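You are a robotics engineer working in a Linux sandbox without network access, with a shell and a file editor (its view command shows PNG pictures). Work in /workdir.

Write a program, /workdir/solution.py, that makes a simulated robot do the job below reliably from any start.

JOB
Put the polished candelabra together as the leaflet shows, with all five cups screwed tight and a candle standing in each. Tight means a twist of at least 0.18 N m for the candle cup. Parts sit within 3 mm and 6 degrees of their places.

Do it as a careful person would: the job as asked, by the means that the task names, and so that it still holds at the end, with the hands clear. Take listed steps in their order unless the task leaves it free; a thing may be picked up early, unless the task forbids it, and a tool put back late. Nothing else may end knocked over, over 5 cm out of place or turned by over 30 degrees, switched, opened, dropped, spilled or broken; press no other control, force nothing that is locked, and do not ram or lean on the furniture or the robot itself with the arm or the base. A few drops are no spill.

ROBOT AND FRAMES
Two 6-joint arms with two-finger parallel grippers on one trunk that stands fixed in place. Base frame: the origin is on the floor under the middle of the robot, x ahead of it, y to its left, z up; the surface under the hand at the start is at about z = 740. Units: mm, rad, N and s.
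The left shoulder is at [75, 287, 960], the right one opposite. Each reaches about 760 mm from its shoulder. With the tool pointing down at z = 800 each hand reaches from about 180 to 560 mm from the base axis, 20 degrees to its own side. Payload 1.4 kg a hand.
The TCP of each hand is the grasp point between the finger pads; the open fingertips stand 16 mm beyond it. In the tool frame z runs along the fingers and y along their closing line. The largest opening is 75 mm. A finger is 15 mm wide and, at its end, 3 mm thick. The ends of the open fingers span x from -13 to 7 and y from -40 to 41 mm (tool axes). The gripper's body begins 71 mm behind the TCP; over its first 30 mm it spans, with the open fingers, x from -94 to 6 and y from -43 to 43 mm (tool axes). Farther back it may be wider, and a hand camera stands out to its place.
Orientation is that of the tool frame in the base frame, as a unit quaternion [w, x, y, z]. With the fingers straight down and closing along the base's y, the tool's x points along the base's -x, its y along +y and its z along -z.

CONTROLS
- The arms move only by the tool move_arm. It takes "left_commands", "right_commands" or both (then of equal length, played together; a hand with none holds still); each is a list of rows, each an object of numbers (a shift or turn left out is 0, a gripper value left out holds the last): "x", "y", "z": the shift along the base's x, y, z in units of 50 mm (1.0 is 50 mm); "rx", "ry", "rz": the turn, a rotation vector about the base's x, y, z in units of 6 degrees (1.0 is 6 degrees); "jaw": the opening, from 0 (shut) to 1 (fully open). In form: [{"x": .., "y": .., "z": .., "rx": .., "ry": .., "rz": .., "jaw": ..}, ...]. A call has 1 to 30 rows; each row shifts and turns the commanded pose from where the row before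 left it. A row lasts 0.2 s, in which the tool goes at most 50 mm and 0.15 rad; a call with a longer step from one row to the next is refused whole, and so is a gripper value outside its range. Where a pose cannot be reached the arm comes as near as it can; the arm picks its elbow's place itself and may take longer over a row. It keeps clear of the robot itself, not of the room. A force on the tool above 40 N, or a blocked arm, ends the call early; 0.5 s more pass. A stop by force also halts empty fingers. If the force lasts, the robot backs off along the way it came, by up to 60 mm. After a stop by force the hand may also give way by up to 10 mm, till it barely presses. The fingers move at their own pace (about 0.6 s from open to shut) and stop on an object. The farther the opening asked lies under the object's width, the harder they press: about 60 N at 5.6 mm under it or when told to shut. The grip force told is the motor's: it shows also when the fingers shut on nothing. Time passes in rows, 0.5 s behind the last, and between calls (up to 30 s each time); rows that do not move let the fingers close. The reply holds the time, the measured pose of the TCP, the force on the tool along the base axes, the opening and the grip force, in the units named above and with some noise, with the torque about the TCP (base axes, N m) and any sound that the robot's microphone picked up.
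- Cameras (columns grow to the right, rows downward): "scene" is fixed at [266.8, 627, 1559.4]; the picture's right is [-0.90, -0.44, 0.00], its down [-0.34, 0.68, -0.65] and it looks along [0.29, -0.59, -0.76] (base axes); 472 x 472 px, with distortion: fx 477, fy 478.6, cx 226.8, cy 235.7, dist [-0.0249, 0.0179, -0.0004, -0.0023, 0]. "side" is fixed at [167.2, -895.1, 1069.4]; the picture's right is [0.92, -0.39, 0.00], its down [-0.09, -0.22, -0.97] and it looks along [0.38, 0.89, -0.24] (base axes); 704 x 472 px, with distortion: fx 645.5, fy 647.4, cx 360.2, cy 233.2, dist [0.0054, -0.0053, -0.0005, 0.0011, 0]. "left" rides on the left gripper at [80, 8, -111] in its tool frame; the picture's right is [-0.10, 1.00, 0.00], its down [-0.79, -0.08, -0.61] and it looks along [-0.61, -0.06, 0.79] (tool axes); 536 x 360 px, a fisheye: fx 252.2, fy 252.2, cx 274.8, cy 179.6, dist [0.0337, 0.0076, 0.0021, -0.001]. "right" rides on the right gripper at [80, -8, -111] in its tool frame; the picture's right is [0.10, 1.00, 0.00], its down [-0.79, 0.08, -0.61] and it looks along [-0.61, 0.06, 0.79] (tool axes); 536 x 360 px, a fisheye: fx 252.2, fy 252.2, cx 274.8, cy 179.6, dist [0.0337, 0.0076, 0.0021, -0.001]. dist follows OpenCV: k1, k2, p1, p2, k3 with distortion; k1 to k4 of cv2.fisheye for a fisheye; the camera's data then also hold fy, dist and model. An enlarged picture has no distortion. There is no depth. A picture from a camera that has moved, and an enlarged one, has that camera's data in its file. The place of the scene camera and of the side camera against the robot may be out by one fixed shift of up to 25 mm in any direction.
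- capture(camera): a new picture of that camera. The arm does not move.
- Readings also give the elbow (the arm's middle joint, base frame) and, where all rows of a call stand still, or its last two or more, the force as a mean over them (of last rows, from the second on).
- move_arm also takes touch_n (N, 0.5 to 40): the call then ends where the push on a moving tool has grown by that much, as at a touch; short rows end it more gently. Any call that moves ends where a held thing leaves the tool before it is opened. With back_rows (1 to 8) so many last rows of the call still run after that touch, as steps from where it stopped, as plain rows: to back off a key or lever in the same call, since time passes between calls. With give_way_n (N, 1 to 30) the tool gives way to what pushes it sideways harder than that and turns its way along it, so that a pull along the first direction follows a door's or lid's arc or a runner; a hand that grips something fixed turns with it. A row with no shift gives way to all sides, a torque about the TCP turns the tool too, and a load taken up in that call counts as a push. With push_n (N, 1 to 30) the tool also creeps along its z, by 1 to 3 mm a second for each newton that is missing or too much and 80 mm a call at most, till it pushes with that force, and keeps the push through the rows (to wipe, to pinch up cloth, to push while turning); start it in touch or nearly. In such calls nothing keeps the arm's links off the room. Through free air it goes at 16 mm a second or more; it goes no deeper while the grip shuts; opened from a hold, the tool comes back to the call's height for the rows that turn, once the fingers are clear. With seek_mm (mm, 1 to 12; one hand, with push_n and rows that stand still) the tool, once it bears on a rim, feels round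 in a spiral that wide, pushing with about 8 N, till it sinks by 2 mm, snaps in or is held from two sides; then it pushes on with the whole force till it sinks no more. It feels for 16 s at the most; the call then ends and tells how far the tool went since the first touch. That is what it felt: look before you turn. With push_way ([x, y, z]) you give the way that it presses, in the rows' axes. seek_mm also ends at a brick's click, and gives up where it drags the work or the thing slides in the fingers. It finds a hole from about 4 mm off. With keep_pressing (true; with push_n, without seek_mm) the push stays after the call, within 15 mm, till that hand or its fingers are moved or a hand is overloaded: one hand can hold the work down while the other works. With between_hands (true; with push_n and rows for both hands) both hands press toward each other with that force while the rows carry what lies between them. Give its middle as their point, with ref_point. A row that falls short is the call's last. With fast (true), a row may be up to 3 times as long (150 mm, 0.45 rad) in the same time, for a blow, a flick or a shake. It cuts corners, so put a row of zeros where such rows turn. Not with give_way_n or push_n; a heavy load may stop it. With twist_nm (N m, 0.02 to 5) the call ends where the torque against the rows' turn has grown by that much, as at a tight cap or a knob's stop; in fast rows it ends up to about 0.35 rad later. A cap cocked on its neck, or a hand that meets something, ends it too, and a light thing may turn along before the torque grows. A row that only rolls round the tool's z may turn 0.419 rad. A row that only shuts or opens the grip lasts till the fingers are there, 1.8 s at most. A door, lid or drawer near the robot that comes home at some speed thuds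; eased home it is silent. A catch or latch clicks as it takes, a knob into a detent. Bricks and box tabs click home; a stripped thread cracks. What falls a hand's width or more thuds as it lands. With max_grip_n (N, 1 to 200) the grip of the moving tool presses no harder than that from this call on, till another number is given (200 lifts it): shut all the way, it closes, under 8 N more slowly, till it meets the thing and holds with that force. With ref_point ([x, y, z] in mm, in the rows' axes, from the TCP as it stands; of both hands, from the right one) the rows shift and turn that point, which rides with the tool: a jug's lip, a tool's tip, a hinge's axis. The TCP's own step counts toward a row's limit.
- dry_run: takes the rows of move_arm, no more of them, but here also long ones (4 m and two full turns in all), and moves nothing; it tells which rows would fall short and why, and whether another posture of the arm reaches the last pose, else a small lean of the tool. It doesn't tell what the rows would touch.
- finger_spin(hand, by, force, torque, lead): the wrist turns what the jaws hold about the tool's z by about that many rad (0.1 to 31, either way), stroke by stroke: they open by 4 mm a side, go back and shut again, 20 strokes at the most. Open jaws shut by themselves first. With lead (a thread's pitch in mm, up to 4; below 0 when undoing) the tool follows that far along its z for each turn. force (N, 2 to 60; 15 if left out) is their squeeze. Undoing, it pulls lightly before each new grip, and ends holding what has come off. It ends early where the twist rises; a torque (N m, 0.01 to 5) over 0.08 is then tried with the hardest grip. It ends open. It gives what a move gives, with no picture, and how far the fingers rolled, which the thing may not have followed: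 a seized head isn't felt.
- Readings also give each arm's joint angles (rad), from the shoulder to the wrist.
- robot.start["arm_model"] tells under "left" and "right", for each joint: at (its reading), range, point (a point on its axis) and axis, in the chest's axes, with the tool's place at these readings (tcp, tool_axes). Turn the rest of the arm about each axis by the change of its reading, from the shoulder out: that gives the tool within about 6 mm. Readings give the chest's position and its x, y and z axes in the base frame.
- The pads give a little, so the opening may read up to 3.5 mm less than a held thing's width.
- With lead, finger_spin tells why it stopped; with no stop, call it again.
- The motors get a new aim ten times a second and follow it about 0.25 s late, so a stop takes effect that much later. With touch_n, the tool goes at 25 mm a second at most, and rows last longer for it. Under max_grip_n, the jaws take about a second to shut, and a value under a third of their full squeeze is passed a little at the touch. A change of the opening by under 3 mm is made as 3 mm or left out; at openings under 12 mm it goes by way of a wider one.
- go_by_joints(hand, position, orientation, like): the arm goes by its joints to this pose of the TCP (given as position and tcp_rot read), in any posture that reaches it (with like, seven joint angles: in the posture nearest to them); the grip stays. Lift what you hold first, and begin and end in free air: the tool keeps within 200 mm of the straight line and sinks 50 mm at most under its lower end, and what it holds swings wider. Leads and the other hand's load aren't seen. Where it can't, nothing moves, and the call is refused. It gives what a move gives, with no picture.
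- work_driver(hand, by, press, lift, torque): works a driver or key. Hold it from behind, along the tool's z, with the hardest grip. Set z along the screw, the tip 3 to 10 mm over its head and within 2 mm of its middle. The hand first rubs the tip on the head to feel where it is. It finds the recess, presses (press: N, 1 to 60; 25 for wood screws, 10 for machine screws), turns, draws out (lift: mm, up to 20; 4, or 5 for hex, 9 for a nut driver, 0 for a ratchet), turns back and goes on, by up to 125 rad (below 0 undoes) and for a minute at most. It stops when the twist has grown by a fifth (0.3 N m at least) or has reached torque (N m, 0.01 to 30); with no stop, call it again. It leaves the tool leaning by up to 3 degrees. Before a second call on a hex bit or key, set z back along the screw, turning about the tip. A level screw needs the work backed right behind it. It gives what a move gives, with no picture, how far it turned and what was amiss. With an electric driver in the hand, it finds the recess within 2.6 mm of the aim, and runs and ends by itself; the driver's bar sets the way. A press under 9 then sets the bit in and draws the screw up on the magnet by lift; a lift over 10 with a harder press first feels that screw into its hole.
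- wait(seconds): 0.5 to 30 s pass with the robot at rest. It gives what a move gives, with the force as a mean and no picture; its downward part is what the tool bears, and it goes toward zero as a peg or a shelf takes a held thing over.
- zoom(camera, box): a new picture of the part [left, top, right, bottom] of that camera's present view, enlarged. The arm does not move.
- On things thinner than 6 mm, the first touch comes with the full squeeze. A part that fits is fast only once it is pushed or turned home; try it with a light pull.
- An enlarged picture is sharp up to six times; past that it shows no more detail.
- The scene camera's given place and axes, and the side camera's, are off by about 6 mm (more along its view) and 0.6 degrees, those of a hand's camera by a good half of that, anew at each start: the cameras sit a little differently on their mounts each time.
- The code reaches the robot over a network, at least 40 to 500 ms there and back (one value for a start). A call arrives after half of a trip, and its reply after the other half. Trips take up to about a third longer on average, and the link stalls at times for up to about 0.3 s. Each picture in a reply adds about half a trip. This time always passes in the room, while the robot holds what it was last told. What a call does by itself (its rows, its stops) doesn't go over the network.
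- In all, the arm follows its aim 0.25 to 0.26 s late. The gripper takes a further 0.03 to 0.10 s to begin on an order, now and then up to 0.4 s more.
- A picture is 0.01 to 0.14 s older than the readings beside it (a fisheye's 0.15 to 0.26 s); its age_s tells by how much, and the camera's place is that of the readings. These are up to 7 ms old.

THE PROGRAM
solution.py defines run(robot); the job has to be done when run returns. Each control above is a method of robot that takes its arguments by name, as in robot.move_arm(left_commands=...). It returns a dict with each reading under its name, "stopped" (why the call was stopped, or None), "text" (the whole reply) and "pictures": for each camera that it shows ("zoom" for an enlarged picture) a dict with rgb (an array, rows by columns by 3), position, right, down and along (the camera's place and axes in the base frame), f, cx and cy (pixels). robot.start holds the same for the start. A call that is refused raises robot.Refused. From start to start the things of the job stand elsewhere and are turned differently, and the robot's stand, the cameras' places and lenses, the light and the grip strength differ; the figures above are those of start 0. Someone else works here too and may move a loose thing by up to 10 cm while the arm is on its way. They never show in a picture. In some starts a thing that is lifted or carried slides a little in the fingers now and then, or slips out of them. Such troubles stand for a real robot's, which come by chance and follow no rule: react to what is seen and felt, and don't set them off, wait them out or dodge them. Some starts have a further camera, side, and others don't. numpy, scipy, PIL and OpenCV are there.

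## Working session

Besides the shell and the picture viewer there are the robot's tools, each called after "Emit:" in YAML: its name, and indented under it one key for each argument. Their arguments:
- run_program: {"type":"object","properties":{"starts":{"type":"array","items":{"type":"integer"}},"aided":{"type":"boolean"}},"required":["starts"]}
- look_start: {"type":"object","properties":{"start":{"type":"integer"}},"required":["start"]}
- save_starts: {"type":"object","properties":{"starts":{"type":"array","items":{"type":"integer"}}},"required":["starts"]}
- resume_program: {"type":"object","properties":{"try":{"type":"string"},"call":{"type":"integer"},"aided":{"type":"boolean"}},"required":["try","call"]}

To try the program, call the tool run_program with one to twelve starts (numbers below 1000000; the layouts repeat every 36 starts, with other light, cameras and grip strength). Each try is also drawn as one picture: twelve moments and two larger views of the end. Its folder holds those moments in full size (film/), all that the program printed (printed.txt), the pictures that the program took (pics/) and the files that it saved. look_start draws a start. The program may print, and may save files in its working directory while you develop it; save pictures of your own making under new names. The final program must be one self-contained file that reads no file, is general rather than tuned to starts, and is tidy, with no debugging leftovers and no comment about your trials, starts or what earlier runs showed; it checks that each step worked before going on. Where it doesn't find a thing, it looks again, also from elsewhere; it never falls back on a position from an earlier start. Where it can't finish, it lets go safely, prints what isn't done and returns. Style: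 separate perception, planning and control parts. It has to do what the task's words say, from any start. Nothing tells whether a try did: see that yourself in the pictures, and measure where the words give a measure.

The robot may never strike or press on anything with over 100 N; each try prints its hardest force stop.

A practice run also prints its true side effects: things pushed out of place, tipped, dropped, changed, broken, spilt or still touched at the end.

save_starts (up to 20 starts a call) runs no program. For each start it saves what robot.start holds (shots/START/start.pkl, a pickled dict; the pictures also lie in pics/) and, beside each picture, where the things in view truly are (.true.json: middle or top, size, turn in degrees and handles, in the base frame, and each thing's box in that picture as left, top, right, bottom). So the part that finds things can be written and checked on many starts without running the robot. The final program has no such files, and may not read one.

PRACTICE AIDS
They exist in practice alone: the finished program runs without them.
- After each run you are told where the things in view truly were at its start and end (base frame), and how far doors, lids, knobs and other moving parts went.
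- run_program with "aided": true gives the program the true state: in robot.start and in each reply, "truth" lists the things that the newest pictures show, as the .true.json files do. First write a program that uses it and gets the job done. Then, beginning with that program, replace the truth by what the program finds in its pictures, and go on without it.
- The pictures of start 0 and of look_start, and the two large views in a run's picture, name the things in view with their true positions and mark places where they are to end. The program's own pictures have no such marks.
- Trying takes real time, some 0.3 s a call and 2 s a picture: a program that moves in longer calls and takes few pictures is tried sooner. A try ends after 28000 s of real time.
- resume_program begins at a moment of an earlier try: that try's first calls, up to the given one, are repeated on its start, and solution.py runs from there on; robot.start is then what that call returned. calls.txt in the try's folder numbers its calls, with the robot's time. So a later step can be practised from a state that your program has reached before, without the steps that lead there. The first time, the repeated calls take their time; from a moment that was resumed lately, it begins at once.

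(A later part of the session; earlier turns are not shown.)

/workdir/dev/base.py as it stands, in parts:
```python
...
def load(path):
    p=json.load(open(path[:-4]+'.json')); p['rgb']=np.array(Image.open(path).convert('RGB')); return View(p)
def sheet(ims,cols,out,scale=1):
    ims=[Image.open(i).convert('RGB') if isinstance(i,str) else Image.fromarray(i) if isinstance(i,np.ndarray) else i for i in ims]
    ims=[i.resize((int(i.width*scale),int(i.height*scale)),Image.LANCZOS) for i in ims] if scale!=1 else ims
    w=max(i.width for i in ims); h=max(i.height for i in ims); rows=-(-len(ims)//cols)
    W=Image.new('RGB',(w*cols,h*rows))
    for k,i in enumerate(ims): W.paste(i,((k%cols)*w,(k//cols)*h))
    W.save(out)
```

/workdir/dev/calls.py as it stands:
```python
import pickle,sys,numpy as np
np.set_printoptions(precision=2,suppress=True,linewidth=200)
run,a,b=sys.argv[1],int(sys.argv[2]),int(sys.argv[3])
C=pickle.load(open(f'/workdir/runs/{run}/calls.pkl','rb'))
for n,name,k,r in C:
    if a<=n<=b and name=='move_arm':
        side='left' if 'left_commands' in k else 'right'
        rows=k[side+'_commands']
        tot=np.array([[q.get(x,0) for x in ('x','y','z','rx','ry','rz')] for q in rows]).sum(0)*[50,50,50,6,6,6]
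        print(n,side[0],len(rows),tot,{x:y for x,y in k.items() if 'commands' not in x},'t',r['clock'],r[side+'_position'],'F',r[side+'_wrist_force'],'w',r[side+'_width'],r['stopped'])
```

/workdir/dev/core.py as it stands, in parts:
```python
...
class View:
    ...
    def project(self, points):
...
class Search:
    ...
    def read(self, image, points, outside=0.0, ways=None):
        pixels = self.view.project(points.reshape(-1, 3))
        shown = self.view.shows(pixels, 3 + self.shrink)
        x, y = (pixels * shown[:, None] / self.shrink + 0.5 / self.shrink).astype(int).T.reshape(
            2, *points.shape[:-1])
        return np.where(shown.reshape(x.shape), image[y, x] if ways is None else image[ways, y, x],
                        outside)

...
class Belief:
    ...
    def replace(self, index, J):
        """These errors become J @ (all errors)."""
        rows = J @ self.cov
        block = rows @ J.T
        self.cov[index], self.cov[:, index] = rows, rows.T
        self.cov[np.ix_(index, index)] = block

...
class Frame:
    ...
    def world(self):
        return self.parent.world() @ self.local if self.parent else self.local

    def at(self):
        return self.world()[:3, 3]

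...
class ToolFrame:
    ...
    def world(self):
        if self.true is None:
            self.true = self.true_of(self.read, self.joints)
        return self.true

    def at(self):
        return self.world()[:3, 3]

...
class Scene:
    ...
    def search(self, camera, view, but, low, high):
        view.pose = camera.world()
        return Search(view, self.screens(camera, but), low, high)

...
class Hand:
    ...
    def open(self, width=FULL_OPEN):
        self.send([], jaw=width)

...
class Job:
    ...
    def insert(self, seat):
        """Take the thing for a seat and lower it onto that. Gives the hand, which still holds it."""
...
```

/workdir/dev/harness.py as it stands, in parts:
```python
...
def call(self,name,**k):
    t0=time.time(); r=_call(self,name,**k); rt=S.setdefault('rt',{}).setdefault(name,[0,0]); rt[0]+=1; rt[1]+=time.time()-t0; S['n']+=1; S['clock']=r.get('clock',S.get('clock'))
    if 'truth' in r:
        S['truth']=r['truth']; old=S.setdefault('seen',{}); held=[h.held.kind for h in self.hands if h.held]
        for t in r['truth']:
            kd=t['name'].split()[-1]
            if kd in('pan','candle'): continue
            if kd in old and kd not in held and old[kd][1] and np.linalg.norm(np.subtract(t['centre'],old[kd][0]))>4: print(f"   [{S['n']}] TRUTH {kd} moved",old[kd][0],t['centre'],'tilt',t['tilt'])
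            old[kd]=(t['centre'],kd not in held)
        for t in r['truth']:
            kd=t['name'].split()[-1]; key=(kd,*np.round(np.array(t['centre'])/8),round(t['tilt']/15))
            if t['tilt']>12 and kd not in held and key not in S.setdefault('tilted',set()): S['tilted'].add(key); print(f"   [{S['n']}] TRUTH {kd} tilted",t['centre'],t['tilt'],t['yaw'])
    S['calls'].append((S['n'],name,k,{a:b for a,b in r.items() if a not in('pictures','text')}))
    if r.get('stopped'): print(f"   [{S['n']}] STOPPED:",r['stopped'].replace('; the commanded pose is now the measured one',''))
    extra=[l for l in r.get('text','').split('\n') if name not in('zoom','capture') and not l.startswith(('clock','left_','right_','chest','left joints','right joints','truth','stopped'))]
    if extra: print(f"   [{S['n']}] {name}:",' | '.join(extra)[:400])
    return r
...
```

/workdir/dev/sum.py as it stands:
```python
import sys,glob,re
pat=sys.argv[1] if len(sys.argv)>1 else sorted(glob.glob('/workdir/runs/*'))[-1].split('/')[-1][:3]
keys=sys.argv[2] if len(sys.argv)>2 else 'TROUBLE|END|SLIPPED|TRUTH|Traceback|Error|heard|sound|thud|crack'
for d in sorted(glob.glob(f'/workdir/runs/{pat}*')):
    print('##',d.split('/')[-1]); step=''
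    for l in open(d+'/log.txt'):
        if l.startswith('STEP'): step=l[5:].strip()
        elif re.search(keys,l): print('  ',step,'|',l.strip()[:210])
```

```bash
cd /workdir; python3 - <<'E'
p='dev/harness.py'; s=open(p).read()
s=s.replace("if kd in('pan','candle'): continue","if kd in('pan','candle','cup'): continue")
open(p,'w').write(s)
E
f(){ awk -v a=$2 -v b=$3 '{ if (match($0,/\[[0-9]+\]/)) {n=substr($0,RSTART+1,RLENGTH-2)+0; if(n>=a&&n<=b) print}}' runs/$1/log.txt | grep -v "TRUTH cup" | cut -c1-${4:-150}; }; declare -f f > dev/lg.sh; echo 'f "$@"' >> dev/lg.sh
f 020_start10 200 245; python3 dev/calls.py 020_start10 203 211 | cut -c1-150; echo; f 020_start11 503 520; echo;  f 020_start12 468 480
```

```text
   [200] right pan f=1096 score 0.72 n=769 chi=1.9 d=[0.8 0.8 3.6] [ 0.3 -0.2  0. ]
   [202] right pan f=1102 score 0.76 n=764 chi=2.1 d=[ 0.4 -0.8 -0.2] [ 0.1 -0.  -0. ]
   [208] STOPPED: stopped in row 6 (right hand): the held thing left the tool
  [209] TROUBLE Trouble('the pan has slipped out of the fingers')
   [214] identify pan by right: False [(0.4, [428.0, -74.0, 740.0]), (0.35, [380.0, -98.0, 740.0])] -> 
   [215] identify pan by scene: False [] -> 
   [217] identify pan by side: False [(0.32, [476.0, -56.0, 740.0])] -> 
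   [222] identify pan by right: False [(0.41, [776.0, -278.0, 740.0]), (0.38, [776.0, -488.0, 740.0]), (0.34, [308.0, -578.0, 740.0])] -> 
   [227] identify pan by right: False [(0.36, [752.0, -41.0, 740.0]), (0.34, [779.0, -269.0, 740.0]), (0.32, [767.0, -14.0, 740.0])] -> 
   [232] identify pan by right: False [(0.42, [770.0, -485.0, 740.0]), (0.35, [758.0, -38.0, 740.0]), (0.35, [776.0, -449.0, 740.0])] -> 
   [237] identify pan by scene: False [(0.37, [755.0, 4.0, 740.0]), (0.35, [743.0, 205.0, 740.0]), (0.31, [770.0, 241.0, 740.0])] -> 
   [241] side pan f=3649 score 0.56 n=371 chi=3.5 d=[-15.7  -1.9   0.9] [ 0.7  0.2 -0. ]
   [241] identify pan by side: True [(0.31, [473.0, -59.0, 740.0]), (0.31, [779.0, -269.0, 740.0]), (0.3, [779.0, 19.0, 740.0])] -> [458.33 -58.78 740
   [243] right MISS pan f=1074 score 0.06 n=453 chi=5.1 d=[-10.8 -23.   -1.6] [-0.3  0.2  0. ]
  [243] TROUBLE Trouble('the pan is not where it was')
203 r 3 [ 2.16 -2.58 -0.76  0.29 -0.06 -0.17] {} t 416.3 [443.4, -111.4, 773.3] F [-3.2, -0.4, 0.7] w 64.0 None
204 r 3 [-2.08  1.11  0.14 -0.27 -0.09  0.4 ] {} t 417.9 [442.1, -109.5, 773.1] F [1.9, 0.5, -1.0] w 64.0 None
205 r 3 [-0.79 -0.76  0.34 -0.28 -0.18 -0.03] {} t 419.6 [440.0, -109.6, 773.2] F [2.9, 0.6, -1.5] w 64.0 None
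206 r 3 [ 2.02 -2.08  0.24  0.05 -0.28 -0.45] {} t 421.2 [440.9, -112.4, 773.9] F [3.3, 1.2, -1.6] w 64.0 None
207 r 3 [0. 0. 0. 0. 0. 0.] {'max_grip_n': 15} t 423.8 [441.9, -111.8, 775.5] F [3.3, 1.1, 0.9] w 48.2 None
208 r 6 [-0.39  0.79 15.99 -0.    0.    0.13] {} t 426.7 [442.4, -111.4, 789.3] F [-0.4, 0.5, 0.4] w 31.6 stopped in row 6 (right hand): the held thin
209 r 2 [0. 0. 0. 0. 0. 0.] {} t 428.1 [442.4, -111.5, 789.3] F [0.7, 0.1, 0.0] w 10.4 None
210 r 3 [0. 0. 0. 0. 0. 0.] {} t 429.9 [442.4, -111.5, 789.3] F [-1.3, -0.3, -0.4] w 40.0 None
211 r 6 [-0.34  0.69  9.99 -0.    0.    0.11] {} t 432.1 [442.6, -110.6, 797.0] F [0.9, 0.5, -3.9] w 40.0 None

  [503] TIGHTEN True idle 0.05 h 0.1 turn 12 [-0.16, 0.2, 0.3, 0.38, 0.47] side [ 1.07 -0.01]
   [505] right foot+11 f=908 score 0.78 n=919 chi=1.9 d=[ 0.6 -0.2  0.3] [0. 0. 0.]
  [505] confirmed cup [-0.19  0.14  0.24] cross yaw -48 foot [276.59  -1.54]
   [507] right MISS cup f=1385 score 0.04 n=442 chi=4.1 d=[19.6  6.   0.1] [ 0.1  0.  -0. ]
  [507] TROUBLE Trouble('the cup is not where it was')
   [511] identify cup by right: False [(0.59, [571.0, -241.0, 740.0]), (0.41, [598.0, -238.0, 740.0])] -> 
   [513] scene cup f=2601 score 0.82 n=178 chi=1.6 d=[2.1 2.1 3.8] [ 0.1  0.  -0. ]
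   [513] identify cup by scene: True [(0.42, [553.0, -250.0, 740.0])] -> [ 552.28 -252.19  740.  ]
   [515] right MISS cup f=1354 score 0.20 n=463 chi=3.8 d=[15.7 10.5  0.1] [-0.   0.1 -0. ]
  [515] TROUBLE Trouble('the cup is not where it was')
   [519] identify cup by right: False [(0.77, [570.0, -240.0, 740.0])] -> 

   [468] right foot+11 f=920 score 0.79 n=911 chi=1.9 d=[-0.5  0.9  0.2] [ 0. -0. -0.]
  [468] confirmed cup [-0.03  0.15  0.33] cross yaw -54 foot [277.93   4.5 ]
   [470] right MISS cup f=1392 score 0.03 n=447 chi=3.9 d=[18.2  7.9  0.2] [-0. -0.  0.]
  [470] TROUBLE Trouble('the cup is not where it was')
   [474] identify cup by right: False [(0.42, [495.0, -283.0, 740.0])] -> 
   [475] identify cup by scene: False [] -> 
   [477] side cup f=3387 score 0.73 n=306 chi=5.0 d=[  5.5 -10.    6.2] [ 0.1  0.1 -0. ]
   [477] identify cup by side: True [(0.42, [474.0, -268.0, 740.0])] -> [ 473.91 -271.42  740.  ]
   [479] right MISS cup f=1395 score 0.27 n=525 chi=2.1 d=[ 7.8 -2.4 -0.4] [-0.2  0.1  0. ]
  [479] TROUBLE Trouble('the cup is not where it was')
```

```bash
cd /workdir; python3 - <<'E'
import glob,re
for d in sorted(glob.glob('runs/020*'),key=lambda d:int(d.split('start')[1])):
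    step='';out=[];took=False
    for l in open(d+'/log.txt'):
        if l.startswith('STEP'): step=l[5:].strip().replace(' of 5','').replace('the ',''); took=False
        if ' took ' in l: took=True
        m=re.search(r'\[(\d+)\] (\w+) SLIPPED\((\S+)\) (\S+) .*score (\S+).*d=\[(.*)\] \[(.*)\]',l)
        if m:
            import numpy as np
            t=np.linalg.norm(list(map(float,m[6].split())));r=np.linalg.norm(list(map(float,m[7].split())))
            out.append(f"{step}@{m[1]}{'c' if took else 'l'}:{m[4][:6]} {m[3]}>{m[5]} {t:.1f}mm {r:.0f}d")
    print(d[9:],' | '.join(out)[:900])
E
```

```text
start4 standing foot@62c:foot 0.11>0.80 35.4mm 5d | cup 4@549c:cup 0.06>0.79 3.9mm 1d | candle 1@675l:candle 0.46>0.77 4.3mm 1d | candle 3@730l:candle 0.53>0.83 4.1mm 1d | candle 4@752c:candle 0.77>0.83 1.3mm 3d | candle 5@787c:candle 0.79>0.84 1.4mm 2d
start5 candle 2@671l:candle 0.57>0.90 3.0mm 1d | candle 4@718l:candle 0.72>0.87 2.3mm 1d
start6 collar@76l:collar 0.20>0.68 3.2mm 0d
start7 standing foot@59l:foot 0.38>0.79 6.1mm 3d | cup 2@488c:foot+1 0.17>0.73 5.4mm 0d | cup 3@500c:foot+1 0.28>0.68 8.5mm 0d
start8 
start9 pan 5@304c:pan 0.35>0.75 4.3mm 2d | cup 4@527l:cup 0.21>0.72 2.7mm 0d | candle 5@764c:candle 0.81>0.86 1.2mm 2d
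start10 standing foot@68c:foot 0.38>0.80 3.4mm 0d
start11 cross@125c:cross 0.25>0.70 5.1mm 1d | pan 3@280l:pan 0.26>0.80 2.7mm 0d
start12 standing foot@59l:foot 0.41>0.78 3.8mm 2d | collar@93c:collar 0.16>0.70 3.1mm 1d
start13 pan 5@338c:pan 0.20>0.67 0.6mm 6d | pan 5@351c:pan 0.19>0.63 0.7mm 7d | pan 5@377c:pan 0.17>0.54 1.0mm 10d | pan 5@400c:pan 0.52>0.58 0.4mm 3d
start14 
start15 pan 5@315c:pan 0.19>0.85 3.0mm 3d | candle 5@754c:candle 0.80>0.85 0.8mm 3d
```

```bash
cd /workdir; bash dev/lg.sh 020_start7 412 502 130 | grep -v "right foot+\|right cup+\|TRUTH [cb]" | head -50; python3 dev/calls.py 020_start7 419 423 | cut -c1-150; python3 dev/calls.py 020_start7 474 488 | cut -c1-150;  python3 dev/calls.py 020_start7 97 102 | cut -c1-220
```

```text
   [412] right cup f=1294 score 0.75 n=368 chi=0.7 d=[-0.2 -0.   0.3] [-0.  -0.1  0. ]
  [412] took cup right pitch 15 w 26.9 in hand [ 3.85  0.04 30.35] axis [0.08 0.05]
   [413] move_arm: stops so far: 2
   [414] right cup f=1336 score 0.82 n=371 chi=0.3 d=[ 0. -0. -0.] [-0.  0.  0.]
   [416] move_arm: stops so far: 2
   [417] scene cup+11 f=3066 score 0.70 n=958 chi=1.8 d=[ 0.4 -0.1  0.2] [-0.1 -0.   0. ]
   [418] side cup+11 f=3652 score 0.76 n=794 chi=2.0 d=[-0.3  0.7 -0.2] [-0. -0.  0.]
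  [419] aligned [-0.2   0.13  4.11] doubt [0.09 0.12 0.13] in hand [ 3.74  0.04 30.54]
   [420] STOPPED: stopped in row 7 (right hand): the force on the tool changed by as much as was asked; the commanded pose now lie
   [420] move_arm: stops so far: 2
   [421] move_arm: stops so far: 2
   [422] STOPPED: stopped in row 5 (right hand): the force on the tool changed by as much as was asked; the commanded pose now lie
   [422] move_arm: stops so far: 2
   [423] move_arm: stops so far: 2
  [423] TROUBLE Trouble('the cup does not go down')
   [424] move_arm: stops so far: 2
  [424] took cup right pitch 15 w 26.9 in hand [ 3.74  0.04 30.54] axis [0.05 0.33]
   [425] move_arm: stops so far: 2
   [426] right cup f=1350 score 0.78 n=366 chi=1.0 d=[-0.1 -0.2  0.3] [ 0.1 -0.1  0. ]
   [428] move_arm: stops so far: 2
   [429] scene cup+11 f=3066 score 0.70 n=948 chi=2.1 d=[ 0.2  0.8 -0.2] [-0.2  0.1  0. ]
   [430] side cup+11 f=3652 score 0.76 n=808 chi=1.4 d=[-0.   0.3  0.4] [ 0.  0. -0.]
   [432] move_arm: stops so far: 2
   [433] move_arm: stops so far: 2
   [434] move_arm: stops so far: 2
  [435] aligned [0.36 0.01 1.87] doubt [0.1  0.18 0.23] in hand [ 3.77  0.04 30.42]
   [436] move_arm: stops so far: 2
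  [436] inserted [-0.36  0.49  4.61] [-0.05  0.02] F [0.6, 0.6, 0.3]
  [436] strokes [ 15.   -47.24 156.76]
   [437] move_arm: stops so far: 2
   [438] move_arm: stops so far: 2
   [439] move_arm: stops so far: 2
   [441] move_arm: stops so far: 2
   [442] move_arm: stops so far: 2
   [443] move_arm: stops so far: 2
  [443] gripped cup z 847.8 [ 3.45  0.   30.26]
   [444] move_arm: stops so far: 2
   [445] move_arm: stops so far: 2
   [446] move_arm: stops so far: 2
   [447] move_arm: stops so far: 2
   [449] move_arm: stops so far: 2
   [450] move_arm: stops so far: 2
   [451] move_arm: stops so far: 2
   [452] move_arm: stops so far: 2
   [453] move_arm: stops so far: 2
  [453] gripped cup z 847.4 [ 3.95  0.   29.93]
   [454] move_arm: stops so far: 2
   [455] move_arm: stops so far: 2
   [456] move_arm: stops so far: 2
   [457] move_arm: stops so far: 2
420 r 10 [ -0.72   0.48 -13.11  -0.01  -0.     0.09] {'touch_n': 12} t 694.8 [325.7, 66.6, 887.6] F [-1.1, -1.5, -0.2] w 26.9 stopped in row 7 (right 
421 r 2 [0. 0. 0. 0. 0. 0.] {} t 695.8 [326.5, 66.9, 887.6] F [-4.7, -4.7, -1.0] w 26.9 None
422 r 8 [-0.22  2.3  -9.09  0.2  -0.17  0.1 ] {'touch_n': 12} t 697.4 [326.0, 67.3, 887.7] F [1.5, 2.6, 2.4] w 26.9 stopped in row 5 (right hand): the
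423 r 2 [0. 0. 0. 0. 0. 0.] {} t 698.5 [326.2, 67.4, 887.6] F [-2.8, -3.7, -0.4] w 26.9 None
474 r 3 [-0.59 -0.97 -0.43  0.09  0.08  0.06] {} t 814.8 [334.0, 65.8, 878.2] F [4.1, 4.9, 0.1] w 42.7 None
475 r 3 [-0.28  2.25  1.79  0.49 -0.26  0.23] {} t 816.0 [333.8, 67.8, 879.9] F [-0.2, 0.2, -0.6] w 42.7 None
476 r 3 [0. 0. 0. 0. 0. 0.] {'max_grip_n': 25} t 818.0 [334.4, 67.7, 882.1] F [2.5, 3.9, 3.1] w 27.1 None
477 r 30 [  -4.69    9.77    0.23   -8.74   -8.15 -203.64] {'twist_nm': 0.12} t 824.8 [325.7, 75.3, 881.1] F [1.3, 2.6, 2.3] w 26.9 stopped in row 23 
478 r 2 [0. 0. 0. 0. 0. 0.] {} t 825.8 [325.8, 75.2, 881.2] F [1.2, 2.2, 0.5] w 26.9 None
479 r 3 [0. 0. 0. 0. 0. 0.] {'max_grip_n': 45} t 827.0 [325.8, 75.2, 881.1] F [0.8, 1.8, 1.7] w 26.9 None
480 r 3 [ 0.36  0.2  -0.42 -0.17 -0.16 -4.02] {} t 828.2 [326.2, 75.0, 880.8] F [-1.6, -4.4, -0.5] w 26.9 None
481 r 3 [-0.52  0.76 -0.45 -0.17 -0.16 -3.89] {} t 829.4 [325.7, 75.7, 880.7] F [4.5, 3.5, 4.0] w 26.9 None
482 r 3 [ 0.26  0.22 -0.42 -0.18 -0.16 -4.  ] {} t 830.6 [326.2, 75.2, 880.7] F [-2.9, -7.0, -0.6] w 26.9 None
483 r 3 [ 0.72 -0.12 -0.42 -0.18 -0.16 -4.07] {} t 831.9 [326.5, 73.0, 880.7] F [-2.7, -8.1, 0.2] w 26.9 None
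484 r 3 [ 1.19 -0.38 -0.39 -0.17 -0.16 -4.13] {} t 833.1 [328.0, 71.0, 880.7] F [-4.2, -8.3, 0.9] w 26.9 None
485 r 3 [ 0.32  0.23 -0.39 -0.17 -0.16 -4.  ] {} t 834.3 [327.8, 70.9, 880.7] F [-3.5, -7.3, 0.0] w 26.9 None
486 r 3 [ 0.33  0.18 -0.4  -0.17 -0.16 -4.  ] {} t 835.5 [328.1, 70.8, 880.5] F [2.9, 1.9, 6.0] w 26.9 None
487 r 7 [ 0.39 -0.16 27.   -0.    0.   -0.  ] {} t 837.8 [330.1, 75.6, 903.8] F [-2.4, -2.7, -1.3] w 42.7 None
97 l 2 [0. 0. 0. 0. 0. 0.] {} t 151.9 [263.5, 30.7, 790.8] F [-0.4, 0.6, 1.4] w 51.4 None
99 l 26 [49.01 96.9  24.69  0.29 -0.4  88.75] {} t 155.3 [265.9, 29.7, 793.5] F [-0.1, 0.5, 0.9] w 56.4 stopped in row 3 (left hand): the arm was blocked (arm near the robot's body); the commanded pose is now the measure
100 l 2 [0. 0. 0. 0. 0. 0.] {} t 156.3 [265.9, 29.7, 793.5] F [0.3, 0.7, 1.1] w 56.4 None
101 l 3 [0. 0. 0. 0. 0. 0.] {} t 157.7 [268.9, 28.1, 793.5] F [3.1, -1.4, 1.1] w 66.2 None
102 l 13 [ 0.78  0.58 70.07 -0.01 -0.   -0.  ] {} t 161.0 [267.0, 32.4, 861.9] F [0.5, -0.7, -2.3] w 66.5 None
```

```bash
cd /workdir; sed -i "s/'truth','stopped'))/'truth','stopped','stops so far'))/" dev/harness.py; bash dev/lg.sh 020_start7 86 98 150 | grep -v "stops so"; python3 dev/calls.py 020_start7 90 97 | cut -c1-250; bash dev/lg.sh 020_start7 470 490 150 | grep -v "stops so\|TRUTH [cb]"; python3 - <<'E'
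import pickle,numpy as np
C=pickle.load(open('/workdir/runs/020_start7/calls.pkl','rb'))
for n,name,k,r in C:
    if n in (95,96,97,99,101) and name=='move_arm': print(n,r['left_tcp_rot'],r['left_joint angles'],r['left_elbow'])
E
python3 dev/sum.py 020 TIGHTEN | sed 's/TIGHTEN//; s/ of 5//' | cut -c1-130 | head -64
```

```text
   [88] left collar+foot f=766 score 0.83 n=613 chi=0.9 d=[-0.   0.  -0.1] [-0.  0. -0.]
   [92] left collar+foot f=771 score 0.83 n=617 chi=0.6 d=[-0.  -0.  -0.1] [ 0.1  0.  -0. ]
  [92] aligned [ 0.15 -0.36  3.57] doubt [0.26 0.25 0.31] in hand [-0.27 -0.02 17.72]
  [95] inserted [0.93 0.61 0.02] [-0.25  0.16] F [-0.5, 0.8, 3.8]
   [96] STOPPED: stopped in row 4 (left hand): the arm was blocked (hand on the robot's body)
   [98] left foot+collar f=1001 score 0.80 n=776 chi=2.3 d=[-1.  -0.8  0. ] [-0.1  0.1 -0. ]
  [98] confirmed collar [ 0.3  -0.12 -0.12] cross yaw 31 foot [266.68  27.03]
90 l 3 [-0.01 -0.08  0.91 -0.06  0.11  0.1 ] {} t 135.9 [261.0, 34.2, 917.1] F [0.6, -2.5, -1.5] w 35.5 None
91 l 3 [-0.53 -1.58 -0.08 -0.15  0.08 -0.1 ] {} t 137.1 [260.3, 32.0, 917.6] F [-1.0, 2.0, -3.1] w 35.5 None
93 l 16 [ -0.3   -0.21 -28.58   0.    -0.    -0.  ] {'touch_n': 12} t 141.3 [259.6, 32.4, 890.0] F [-0.1, 0.2, 0.1] w 35.5 None
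94 l 25 [  -0.81   -0.97 -102.06    0.12    0.09    0.09] {'touch_n': 15} t 146.9 [260.3, 32.4, 786.6] F [-0.4, 0.4, -0.7] w 35.5 None
95 l 7 [-0.16 -0.13 -5.73 -0.    0.   -0.02] {'touch_n': 12} t 148.9 [259.5, 32.0, 782.9] F [-0.5, 0.8, 3.8] w 35.5 None
96 l 13 [  2.35   1.58 149.14  -0.03  -0.     0.17] {} t 150.9 [263.5, 30.6, 790.8] F [-0.4, -0.1, 1.2] w 51.4 stopped in row 4 (left hand): the arm was blocked (hand on the robot's body); the commanded pose is now the measured one
97 l 2 [0. 0. 0. 0. 0. 0.] {} t 151.9 [263.5, 30.7, 790.8] F [-0.4, 0.6, 1.4] w 51.4 None
   [472] right foot+11 f=1284 score 0.70 n=1147 chi=1.3 d=[ 0.2 -0.3 -0.1] [0. 0. 0.]
  [476] gripped cup z 845.5 [ 4.61  0.   33.16]
   [477] STOPPED: stopped in row 23 (right hand): the torque grew by the amount asked
   [483] TRUTH foot moved [261.0, 29.0, 817.0] [257.0, 30.0, 817.0] tilt 1
  [486] TIGHTEN True idle 0.08 h -0.5 turn 24 [-0.03, 0.21, 0.28, 0.28, 0.32, 0.36, 0.48, 0.54] side [-4.37 -3.32]
   [488] right SLIPPED(0.17) foot+11 f=985 score 0.73 n=907 chi=1.8 d=[-3.7 -3.9 -0. ] [-0.  0.  0.]
  [488] confirmed cup [0.01 0.23 0.76] cross yaw 39 foot [264.09  22.66]
   [490] right cup f=1514 score 0.71 n=527 chi=1.1 d=[-0.3  0.5  0.4] [ 0.1  0.1 -0. ]
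95 [-0.059, 0.883, 0.455, 0.101] [1.141, 0.667, 0.0, 1.829, 0.775, 1.766, -1.035] [136.1, 133.0, 1167.1]
96 [-0.057, 0.881, 0.457, 0.106] [1.136, 0.654, 0.0, 1.812, 0.799, 1.778, -1.035] [136.0, 136.1, 1168.9]
97 [-0.057, 0.881, 0.457, 0.106] [1.136, 0.654, 0.0, 1.812, 0.799, 1.778, -1.035] [136.0, 136.1, 1168.9]
99 [-0.051, 0.88, 0.458, 0.111] [1.136, 0.649, 0.0, 1.813, 0.794, 1.787, -1.033] [136.0, 136.9, 1170.1]
101 [-0.042, 0.878, 0.462, 0.117] [1.134, 0.646, 0.0, 1.817, 0.775, 1.799, -1.028] [135.9, 138.1, 1171.0]
## 020_start10
## 020_start11
   cup 1 | [433]  True idle 0.07 h -1.5 turn 37 [-0.04, 0.18, 0.17, 0.14, 0.21, 0.23, 0.28, 0.33, 0.35, 0.42, 0.47] side [ 0.22 -0
   cup 2 | [503]  True idle 0.05 h 0.1 turn 12 [-0.16, 0.2, 0.3, 0.38, 0.47] side [ 1.07 -0.01]
## 020_start12
   cup 1 | [396]  True idle 0.06 h -1.2 turn 33 [-0.06, 0.14, 0.2, 0.19, 0.25, 0.29, 0.31, 0.35, 0.39, 0.4] side [-0.9   0.76]
   cup 2 | [466]  True idle 0.05 h 0.0 turn 12 [-0.15, 0.18, 0.34, 0.37, 0.46] side [-0.29 -0.6 ]
## 020_start13
## 020_start14
   cup 1 | [345]  True idle 0.06 h -0.9 turn 33 [0.0, 0.16, 0.19, 0.24, 0.25, 0.26, 0.3, 0.36, 0.42, 0.43] side [ 0.33 -0.73]
   cup 2 | [413]  True idle 0.04 h 0.1 turn 13 [-0.05, 0.2, 0.28, 0.38, 0.45] side [-0.23  1.  ]
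   cup 3 | [481]  True idle 0.07 h -0.9 turn 24 [-0.14, 0.14, 0.17, 0.19, 0.26, 0.37, 0.46, 0.48] side [ 0.13 -1.02]
   cup 4 | [542]  True idle 0.06 h 0.4 turn 12 [-0.11, 0.25, 0.3, 0.45, 0.47] side [ 0.29 -0.19]
   cup 5 | [612]  True idle 0.08 h -1.0 turn 32 [-0.03, 0.23, 0.35, 0.4, 0.35, 0.37, 0.24, 0.13, 0.4, 0.49] side [-0.    3.86]
## 020_start15
   cup 1 | [388]  True idle 0.06 h -1.3 turn 33 [-0.07, 0.17, 0.2, 0.2, 0.23, 0.25, 0.26, 0.32, 0.37, 0.41] side [-0.72  0.22]
   cup 2 | [459]  True idle 0.07 h -0.6 turn 16 [-0.09, 0.2, 0.25, 0.36, 0.4, 0.52] side [-0.15  0.33]
   cup 3 | [523]  True idle 0.06 h -0.4 turn 16 [-0.04, 0.21, 0.3, 0.27, 0.41, 0.47] side [-1.    0.78]
   cup 4 | [585]  True idle 0.03 h -0.1 turn 13 [-0.02, 0.2, 0.27, 0.34, 0.42] side [-0.77 -0.97]
   cup 5 | [645]  True idle 0.06 h -0.2 turn 12 [-0.11, 0.25, 0.33, 0.42, 0.48] side [-1.32 -1.29]
## 020_start4
   cup 1 | [406]  True idle 0.04 h -1.3 turn 41 [-0.08, 0.16, 0.12, 0.16, 0.19, 0.18, 0.27, 0.27, 0.31, 0.34, 0.37, 0.46] side [ 0
   cup 2 | [469]  True idle 0.06 h -0.3 turn 12 [-0.05, 0.21, 0.25, 0.4, 0.47] side [-0.89  2.63]
   cup 3 | [537]  True idle 0.06 h 0.1 turn 12 [-0.1, 0.2, 0.3, 0.38, 0.43] side [0.33 0.55]
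   cup 4 | [599]  True idle 0.06 h -0.1 turn 13 [0.02, 0.25, 0.35, 0.44, 0.53] side [1.17 0.18]
   cup 5 | [663]  True idle 0.06 h 0.3 turn 12 [-0.04, 0.21, 0.29, 0.4, 0.5] side [ 0.32 -0.49]
## 020_start5
   cup 1 | [371]  True idle 0.05 h -0.3 turn 33 [-0.04, 0.19, 0.22, 0.22, 0.22, 0.27, 0.32, 0.35, 0.44, 0.42] side [-0.07 -1.05]
   cup 2 | [438]  True idle 0.06 h -0.6 turn 20 [-0.08, 0.22, 0.22, 0.2, 0.3, 0.39, 0.43] side [-0.06  0.14]
   cup 3 | [506]  True idle 0.04 h 0.0 turn 17 [-0.06, 0.17, 0.17, 0.22, 0.36, 0.4] side [1.49 1.44]
   cup 4 | [570]  True idle 0.07 h -0.1 turn 16 [-0.05, 0.24, 0.28, 0.37, 0.45, 0.47] side [-0.38 -0.73]
   cup 5 | [637]  True idle 0.04 h -0.4 turn 20 [-0.06, 0.17, 0.15, 0.24, 0.31, 0.45, 0.48] side [0.73 0.36]
## 020_start6
   cup 1 | [420]  True idle 0.05 h -1.3 turn 37 [-0.04, 0.13, 0.17, 0.15, 0.22, 0.28, 0.3, 0.16, 0.24, 0.36, 0.37] side [ 1.31 -0.
   cup 2 | [504]  True idle 0.06 h -0.5 turn 9 [-0.03, 0.25, 0.38, 0.43] side [0.22 0.07]
   cup 3 | [571]  True idle 0.04 h -0.7 turn 24 [-0.09, 0.23, 0.26, 0.16, 0.23, 0.34, 0.44, 0.56] side [-0.7   1.19]
   cup 4 | [635]  True idle 0.04 h 0.5 turn 9 [-0.08, 0.25, 0.38, 0.52] side [ 1.31 -0.87]
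   cup 5 | [700]  True idle 0.06 h -0.3 turn 24 [-0.08, 0.17, 0.25, 0.21, 0.21, 0.34, 0.43, 0.5] side [0.67 0.63]
## 020_start7
   cup 1 | [401]  True idle 0.06 h -1.0 turn 33 [-0.06, 0.15, 0.21, 0.21, 0.24, 0.26, 0.29, 0.3, 0.38, 0.38] side [ 1.84 -0.19]
   cup 2 | [486]  True idle 0.08 h -0.5 turn 24 [-0.03, 0.21, 0.28, 0.28, 0.32, 0.36, 0.48, 0.54] side [-4.37 -3.32]
   cup 3 | [565]  True idle 0.06 h -0.1 turn 12 [-0.06, 0.21, 0.3, 0.39, 0.43] side [0.7  0.84]
   cup 4 | [634]  True idle 0.03 h 0.3 turn 12 [-0.1, 0.22, 0.31, 0.41, 0.46] side [ 0.41 -0.43]
   cup 5 | [708]  True idle 0.05 h 0.5 turn 12 [-0.09, 0.24, 0.31, 0.39, 0.42] side [-1.05  0.55]
## 020_start8
   cup 1 | [384]  True idle 0.07 h -1.6 turn 50 [-0.04, 0.14, 0.16, 0.21, 0.2, 0.26, 0.29, 0.33, 0.39, 0.35, 0.46, 0.37, 0.3, 0.23
   cup 2 | [454]  True idle 0.05 h -0.3 turn 9 [0.04, 0.33, 0.39, 0.47] side [0.17 0.02]
   cup 3 | [514]  True idle 0.06 h -0.5 turn 20 [-0.04, 0.2, 0.14, 0.22, 0.29, 0.41, 0.49] side [ 0.15 -0.61]
   cup 4 | [583]  True idle 0.05 h -0.6 turn 20 [-0.06, 0.13, 0.22, 0.22, 0.31, 0.4, 0.49] side [ 0.11 -0.1 ]
   cup 5 | [649]  True idle 0.07 h -0.1 turn 16 [-0.12, 0.17, 0.3, 0.36, 0.46, 0.5] side [ 1.08 -0.26]
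## 020_start9
   cup 1 | [381]  True idle 0.08 h -0.5 turn 28 [-0.03, 0.18, 0.19, 0.29, 0.31, 0.35, 0.37, 0.39, 0.43] side [ 1.27 -0.71]
   cup 2 | [448]  True idle 0.07 h -0.6 turn 12 [-0.04, 0.23, 0.34, 0.43, 0.43] side [-0.17 -1.18]
   cup 3 | [517]  True idle 0.06 h -0.5 turn 33 [-0.05, 0.2, 0.31, 0.35, 0.28, 0.21, 0.11, 0.31, 0.43, 0.49] side [4.64 0.79]
   cup 4 | [593]  True idle 0.04 h 0.2 turn 12 [-0.09, 0.2, 0.26, 0.38, 0.48] side [-1.39 -0.71]
   cup 5 | [657]  True idle 0.07 h 0.8 turn 13 [-0.07, 0.18, 0.26, 0.39, 0.43] side [ 2.32 -1.29]
```

```bash
cd /workdir; bash dev/lg.sh 020_start13 312 326 150 | grep -E "aligned|confirmed|STOP|TROUB"; grep -E "confirmed pan" runs/020_start13/log.txt | tail -1; python3 dev/calls.py 020_start13 319 325 | cut -c1-150; cat > /tmp/s.py <<'E'
import sys,pickle; sys.path.insert(0,'/workdir/dev')
from core import *
from PIL import Image
np.set_printoptions(precision=1,suppress=True)
ims=[]
for s in (7,13):
    job,n=pickle.load(open(f'/workdir/runs/020_start{s}/ck_pan4.pkl','rb'))
    print(s,[ (h.side,h.frame.errors[6:9]) for h in job.hands.values()],job.parts['foot'].at())
    for cam in job.scene.fixed:
        v=cam.lens; v.pose=cam.world(); K=4
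        im=cv2.resize(v.rgb,None,fx=K,fy=K,interpolation=cv2.INTER_CUBIC); im=(255*(im/255.)**0.55).astype(np.uint8)
        for x,z,c in ((152,857,(255,0,0)),(152,790,(0,255,0)),(165,857,(255,255,0))):
            for p in v.project(np.array([(x,y,z) for y in range(-400,401,25)])): cv2.circle(im,tuple(int(a) for a in (p+0.5)*K),2,c,-1)
        c=(v.project([150,-120 if cam.name=='side' else 60,840])[0]*K).astype(int)
        ims.append(Image.fromarray(im).crop((c[0]-350,c[1]-260,c[0]+350,c[1]+260)))
from base import sheet
sheet(ims,2,'/tmp/a.png')
E
python3 /tmp/s.py
```

```text
  [323] aligned [-0.24 -0.4   2.96] doubt [0.26 0.13 0.29] in hand [-0.82  0.05 13.97]
  [324] TROUBLE Trouble('the pan does not go down')
  [296] confirmed pan [-0.12  0.53  0.43] cross yaw 24 foot [258.12  98.26]
320 r 3 [0.05 0.88 0.66 0.02 0.05 0.11] {} t 540.4 [182.9, 72.1, 876.4] F [-1.8, -2.7, -0.4] w 47.1 None
321 r 3 [-2.35  0.61 -1.21 -0.01 -0.17  0.35] {} t 541.7 [180.1, 72.4, 875.1] F [1.2, 1.0, -0.2] w 47.1 None
322 r 3 [ 0.44  0.31  0.12 -0.04 -0.04  0.14] {} t 543.1 [180.3, 72.2, 875.0] F [-0.4, -0.4, -0.5] w 47.1 None
324 r 12 [ -0.17   0.3  -18.49   0.     0.    -0.  ] {'touch_n': 12} t 547.0 [180.4, 72.7, 872.3] F [0.9, -0.6, 1.3] w 47.1 None
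325 r 7 [ 0.19 -0.32 20.05  0.   -0.   -0.  ] {} t 549.2 [181.1, 73.0, 889.4] F [-0.1, 0.8, -1.8] w 47.1 None
7 [('left', array([-0.4, -3.5, -2.4])), ('right', array([-9.4,  0.3, -2.3]))] [266.8  26.9 740. ]
13 [('left', array([-11.1,   2.9,  -0.4])), ('right', array([ 6.2, -3.6, -1.2]))] [258.1  98.3 740. ]
```

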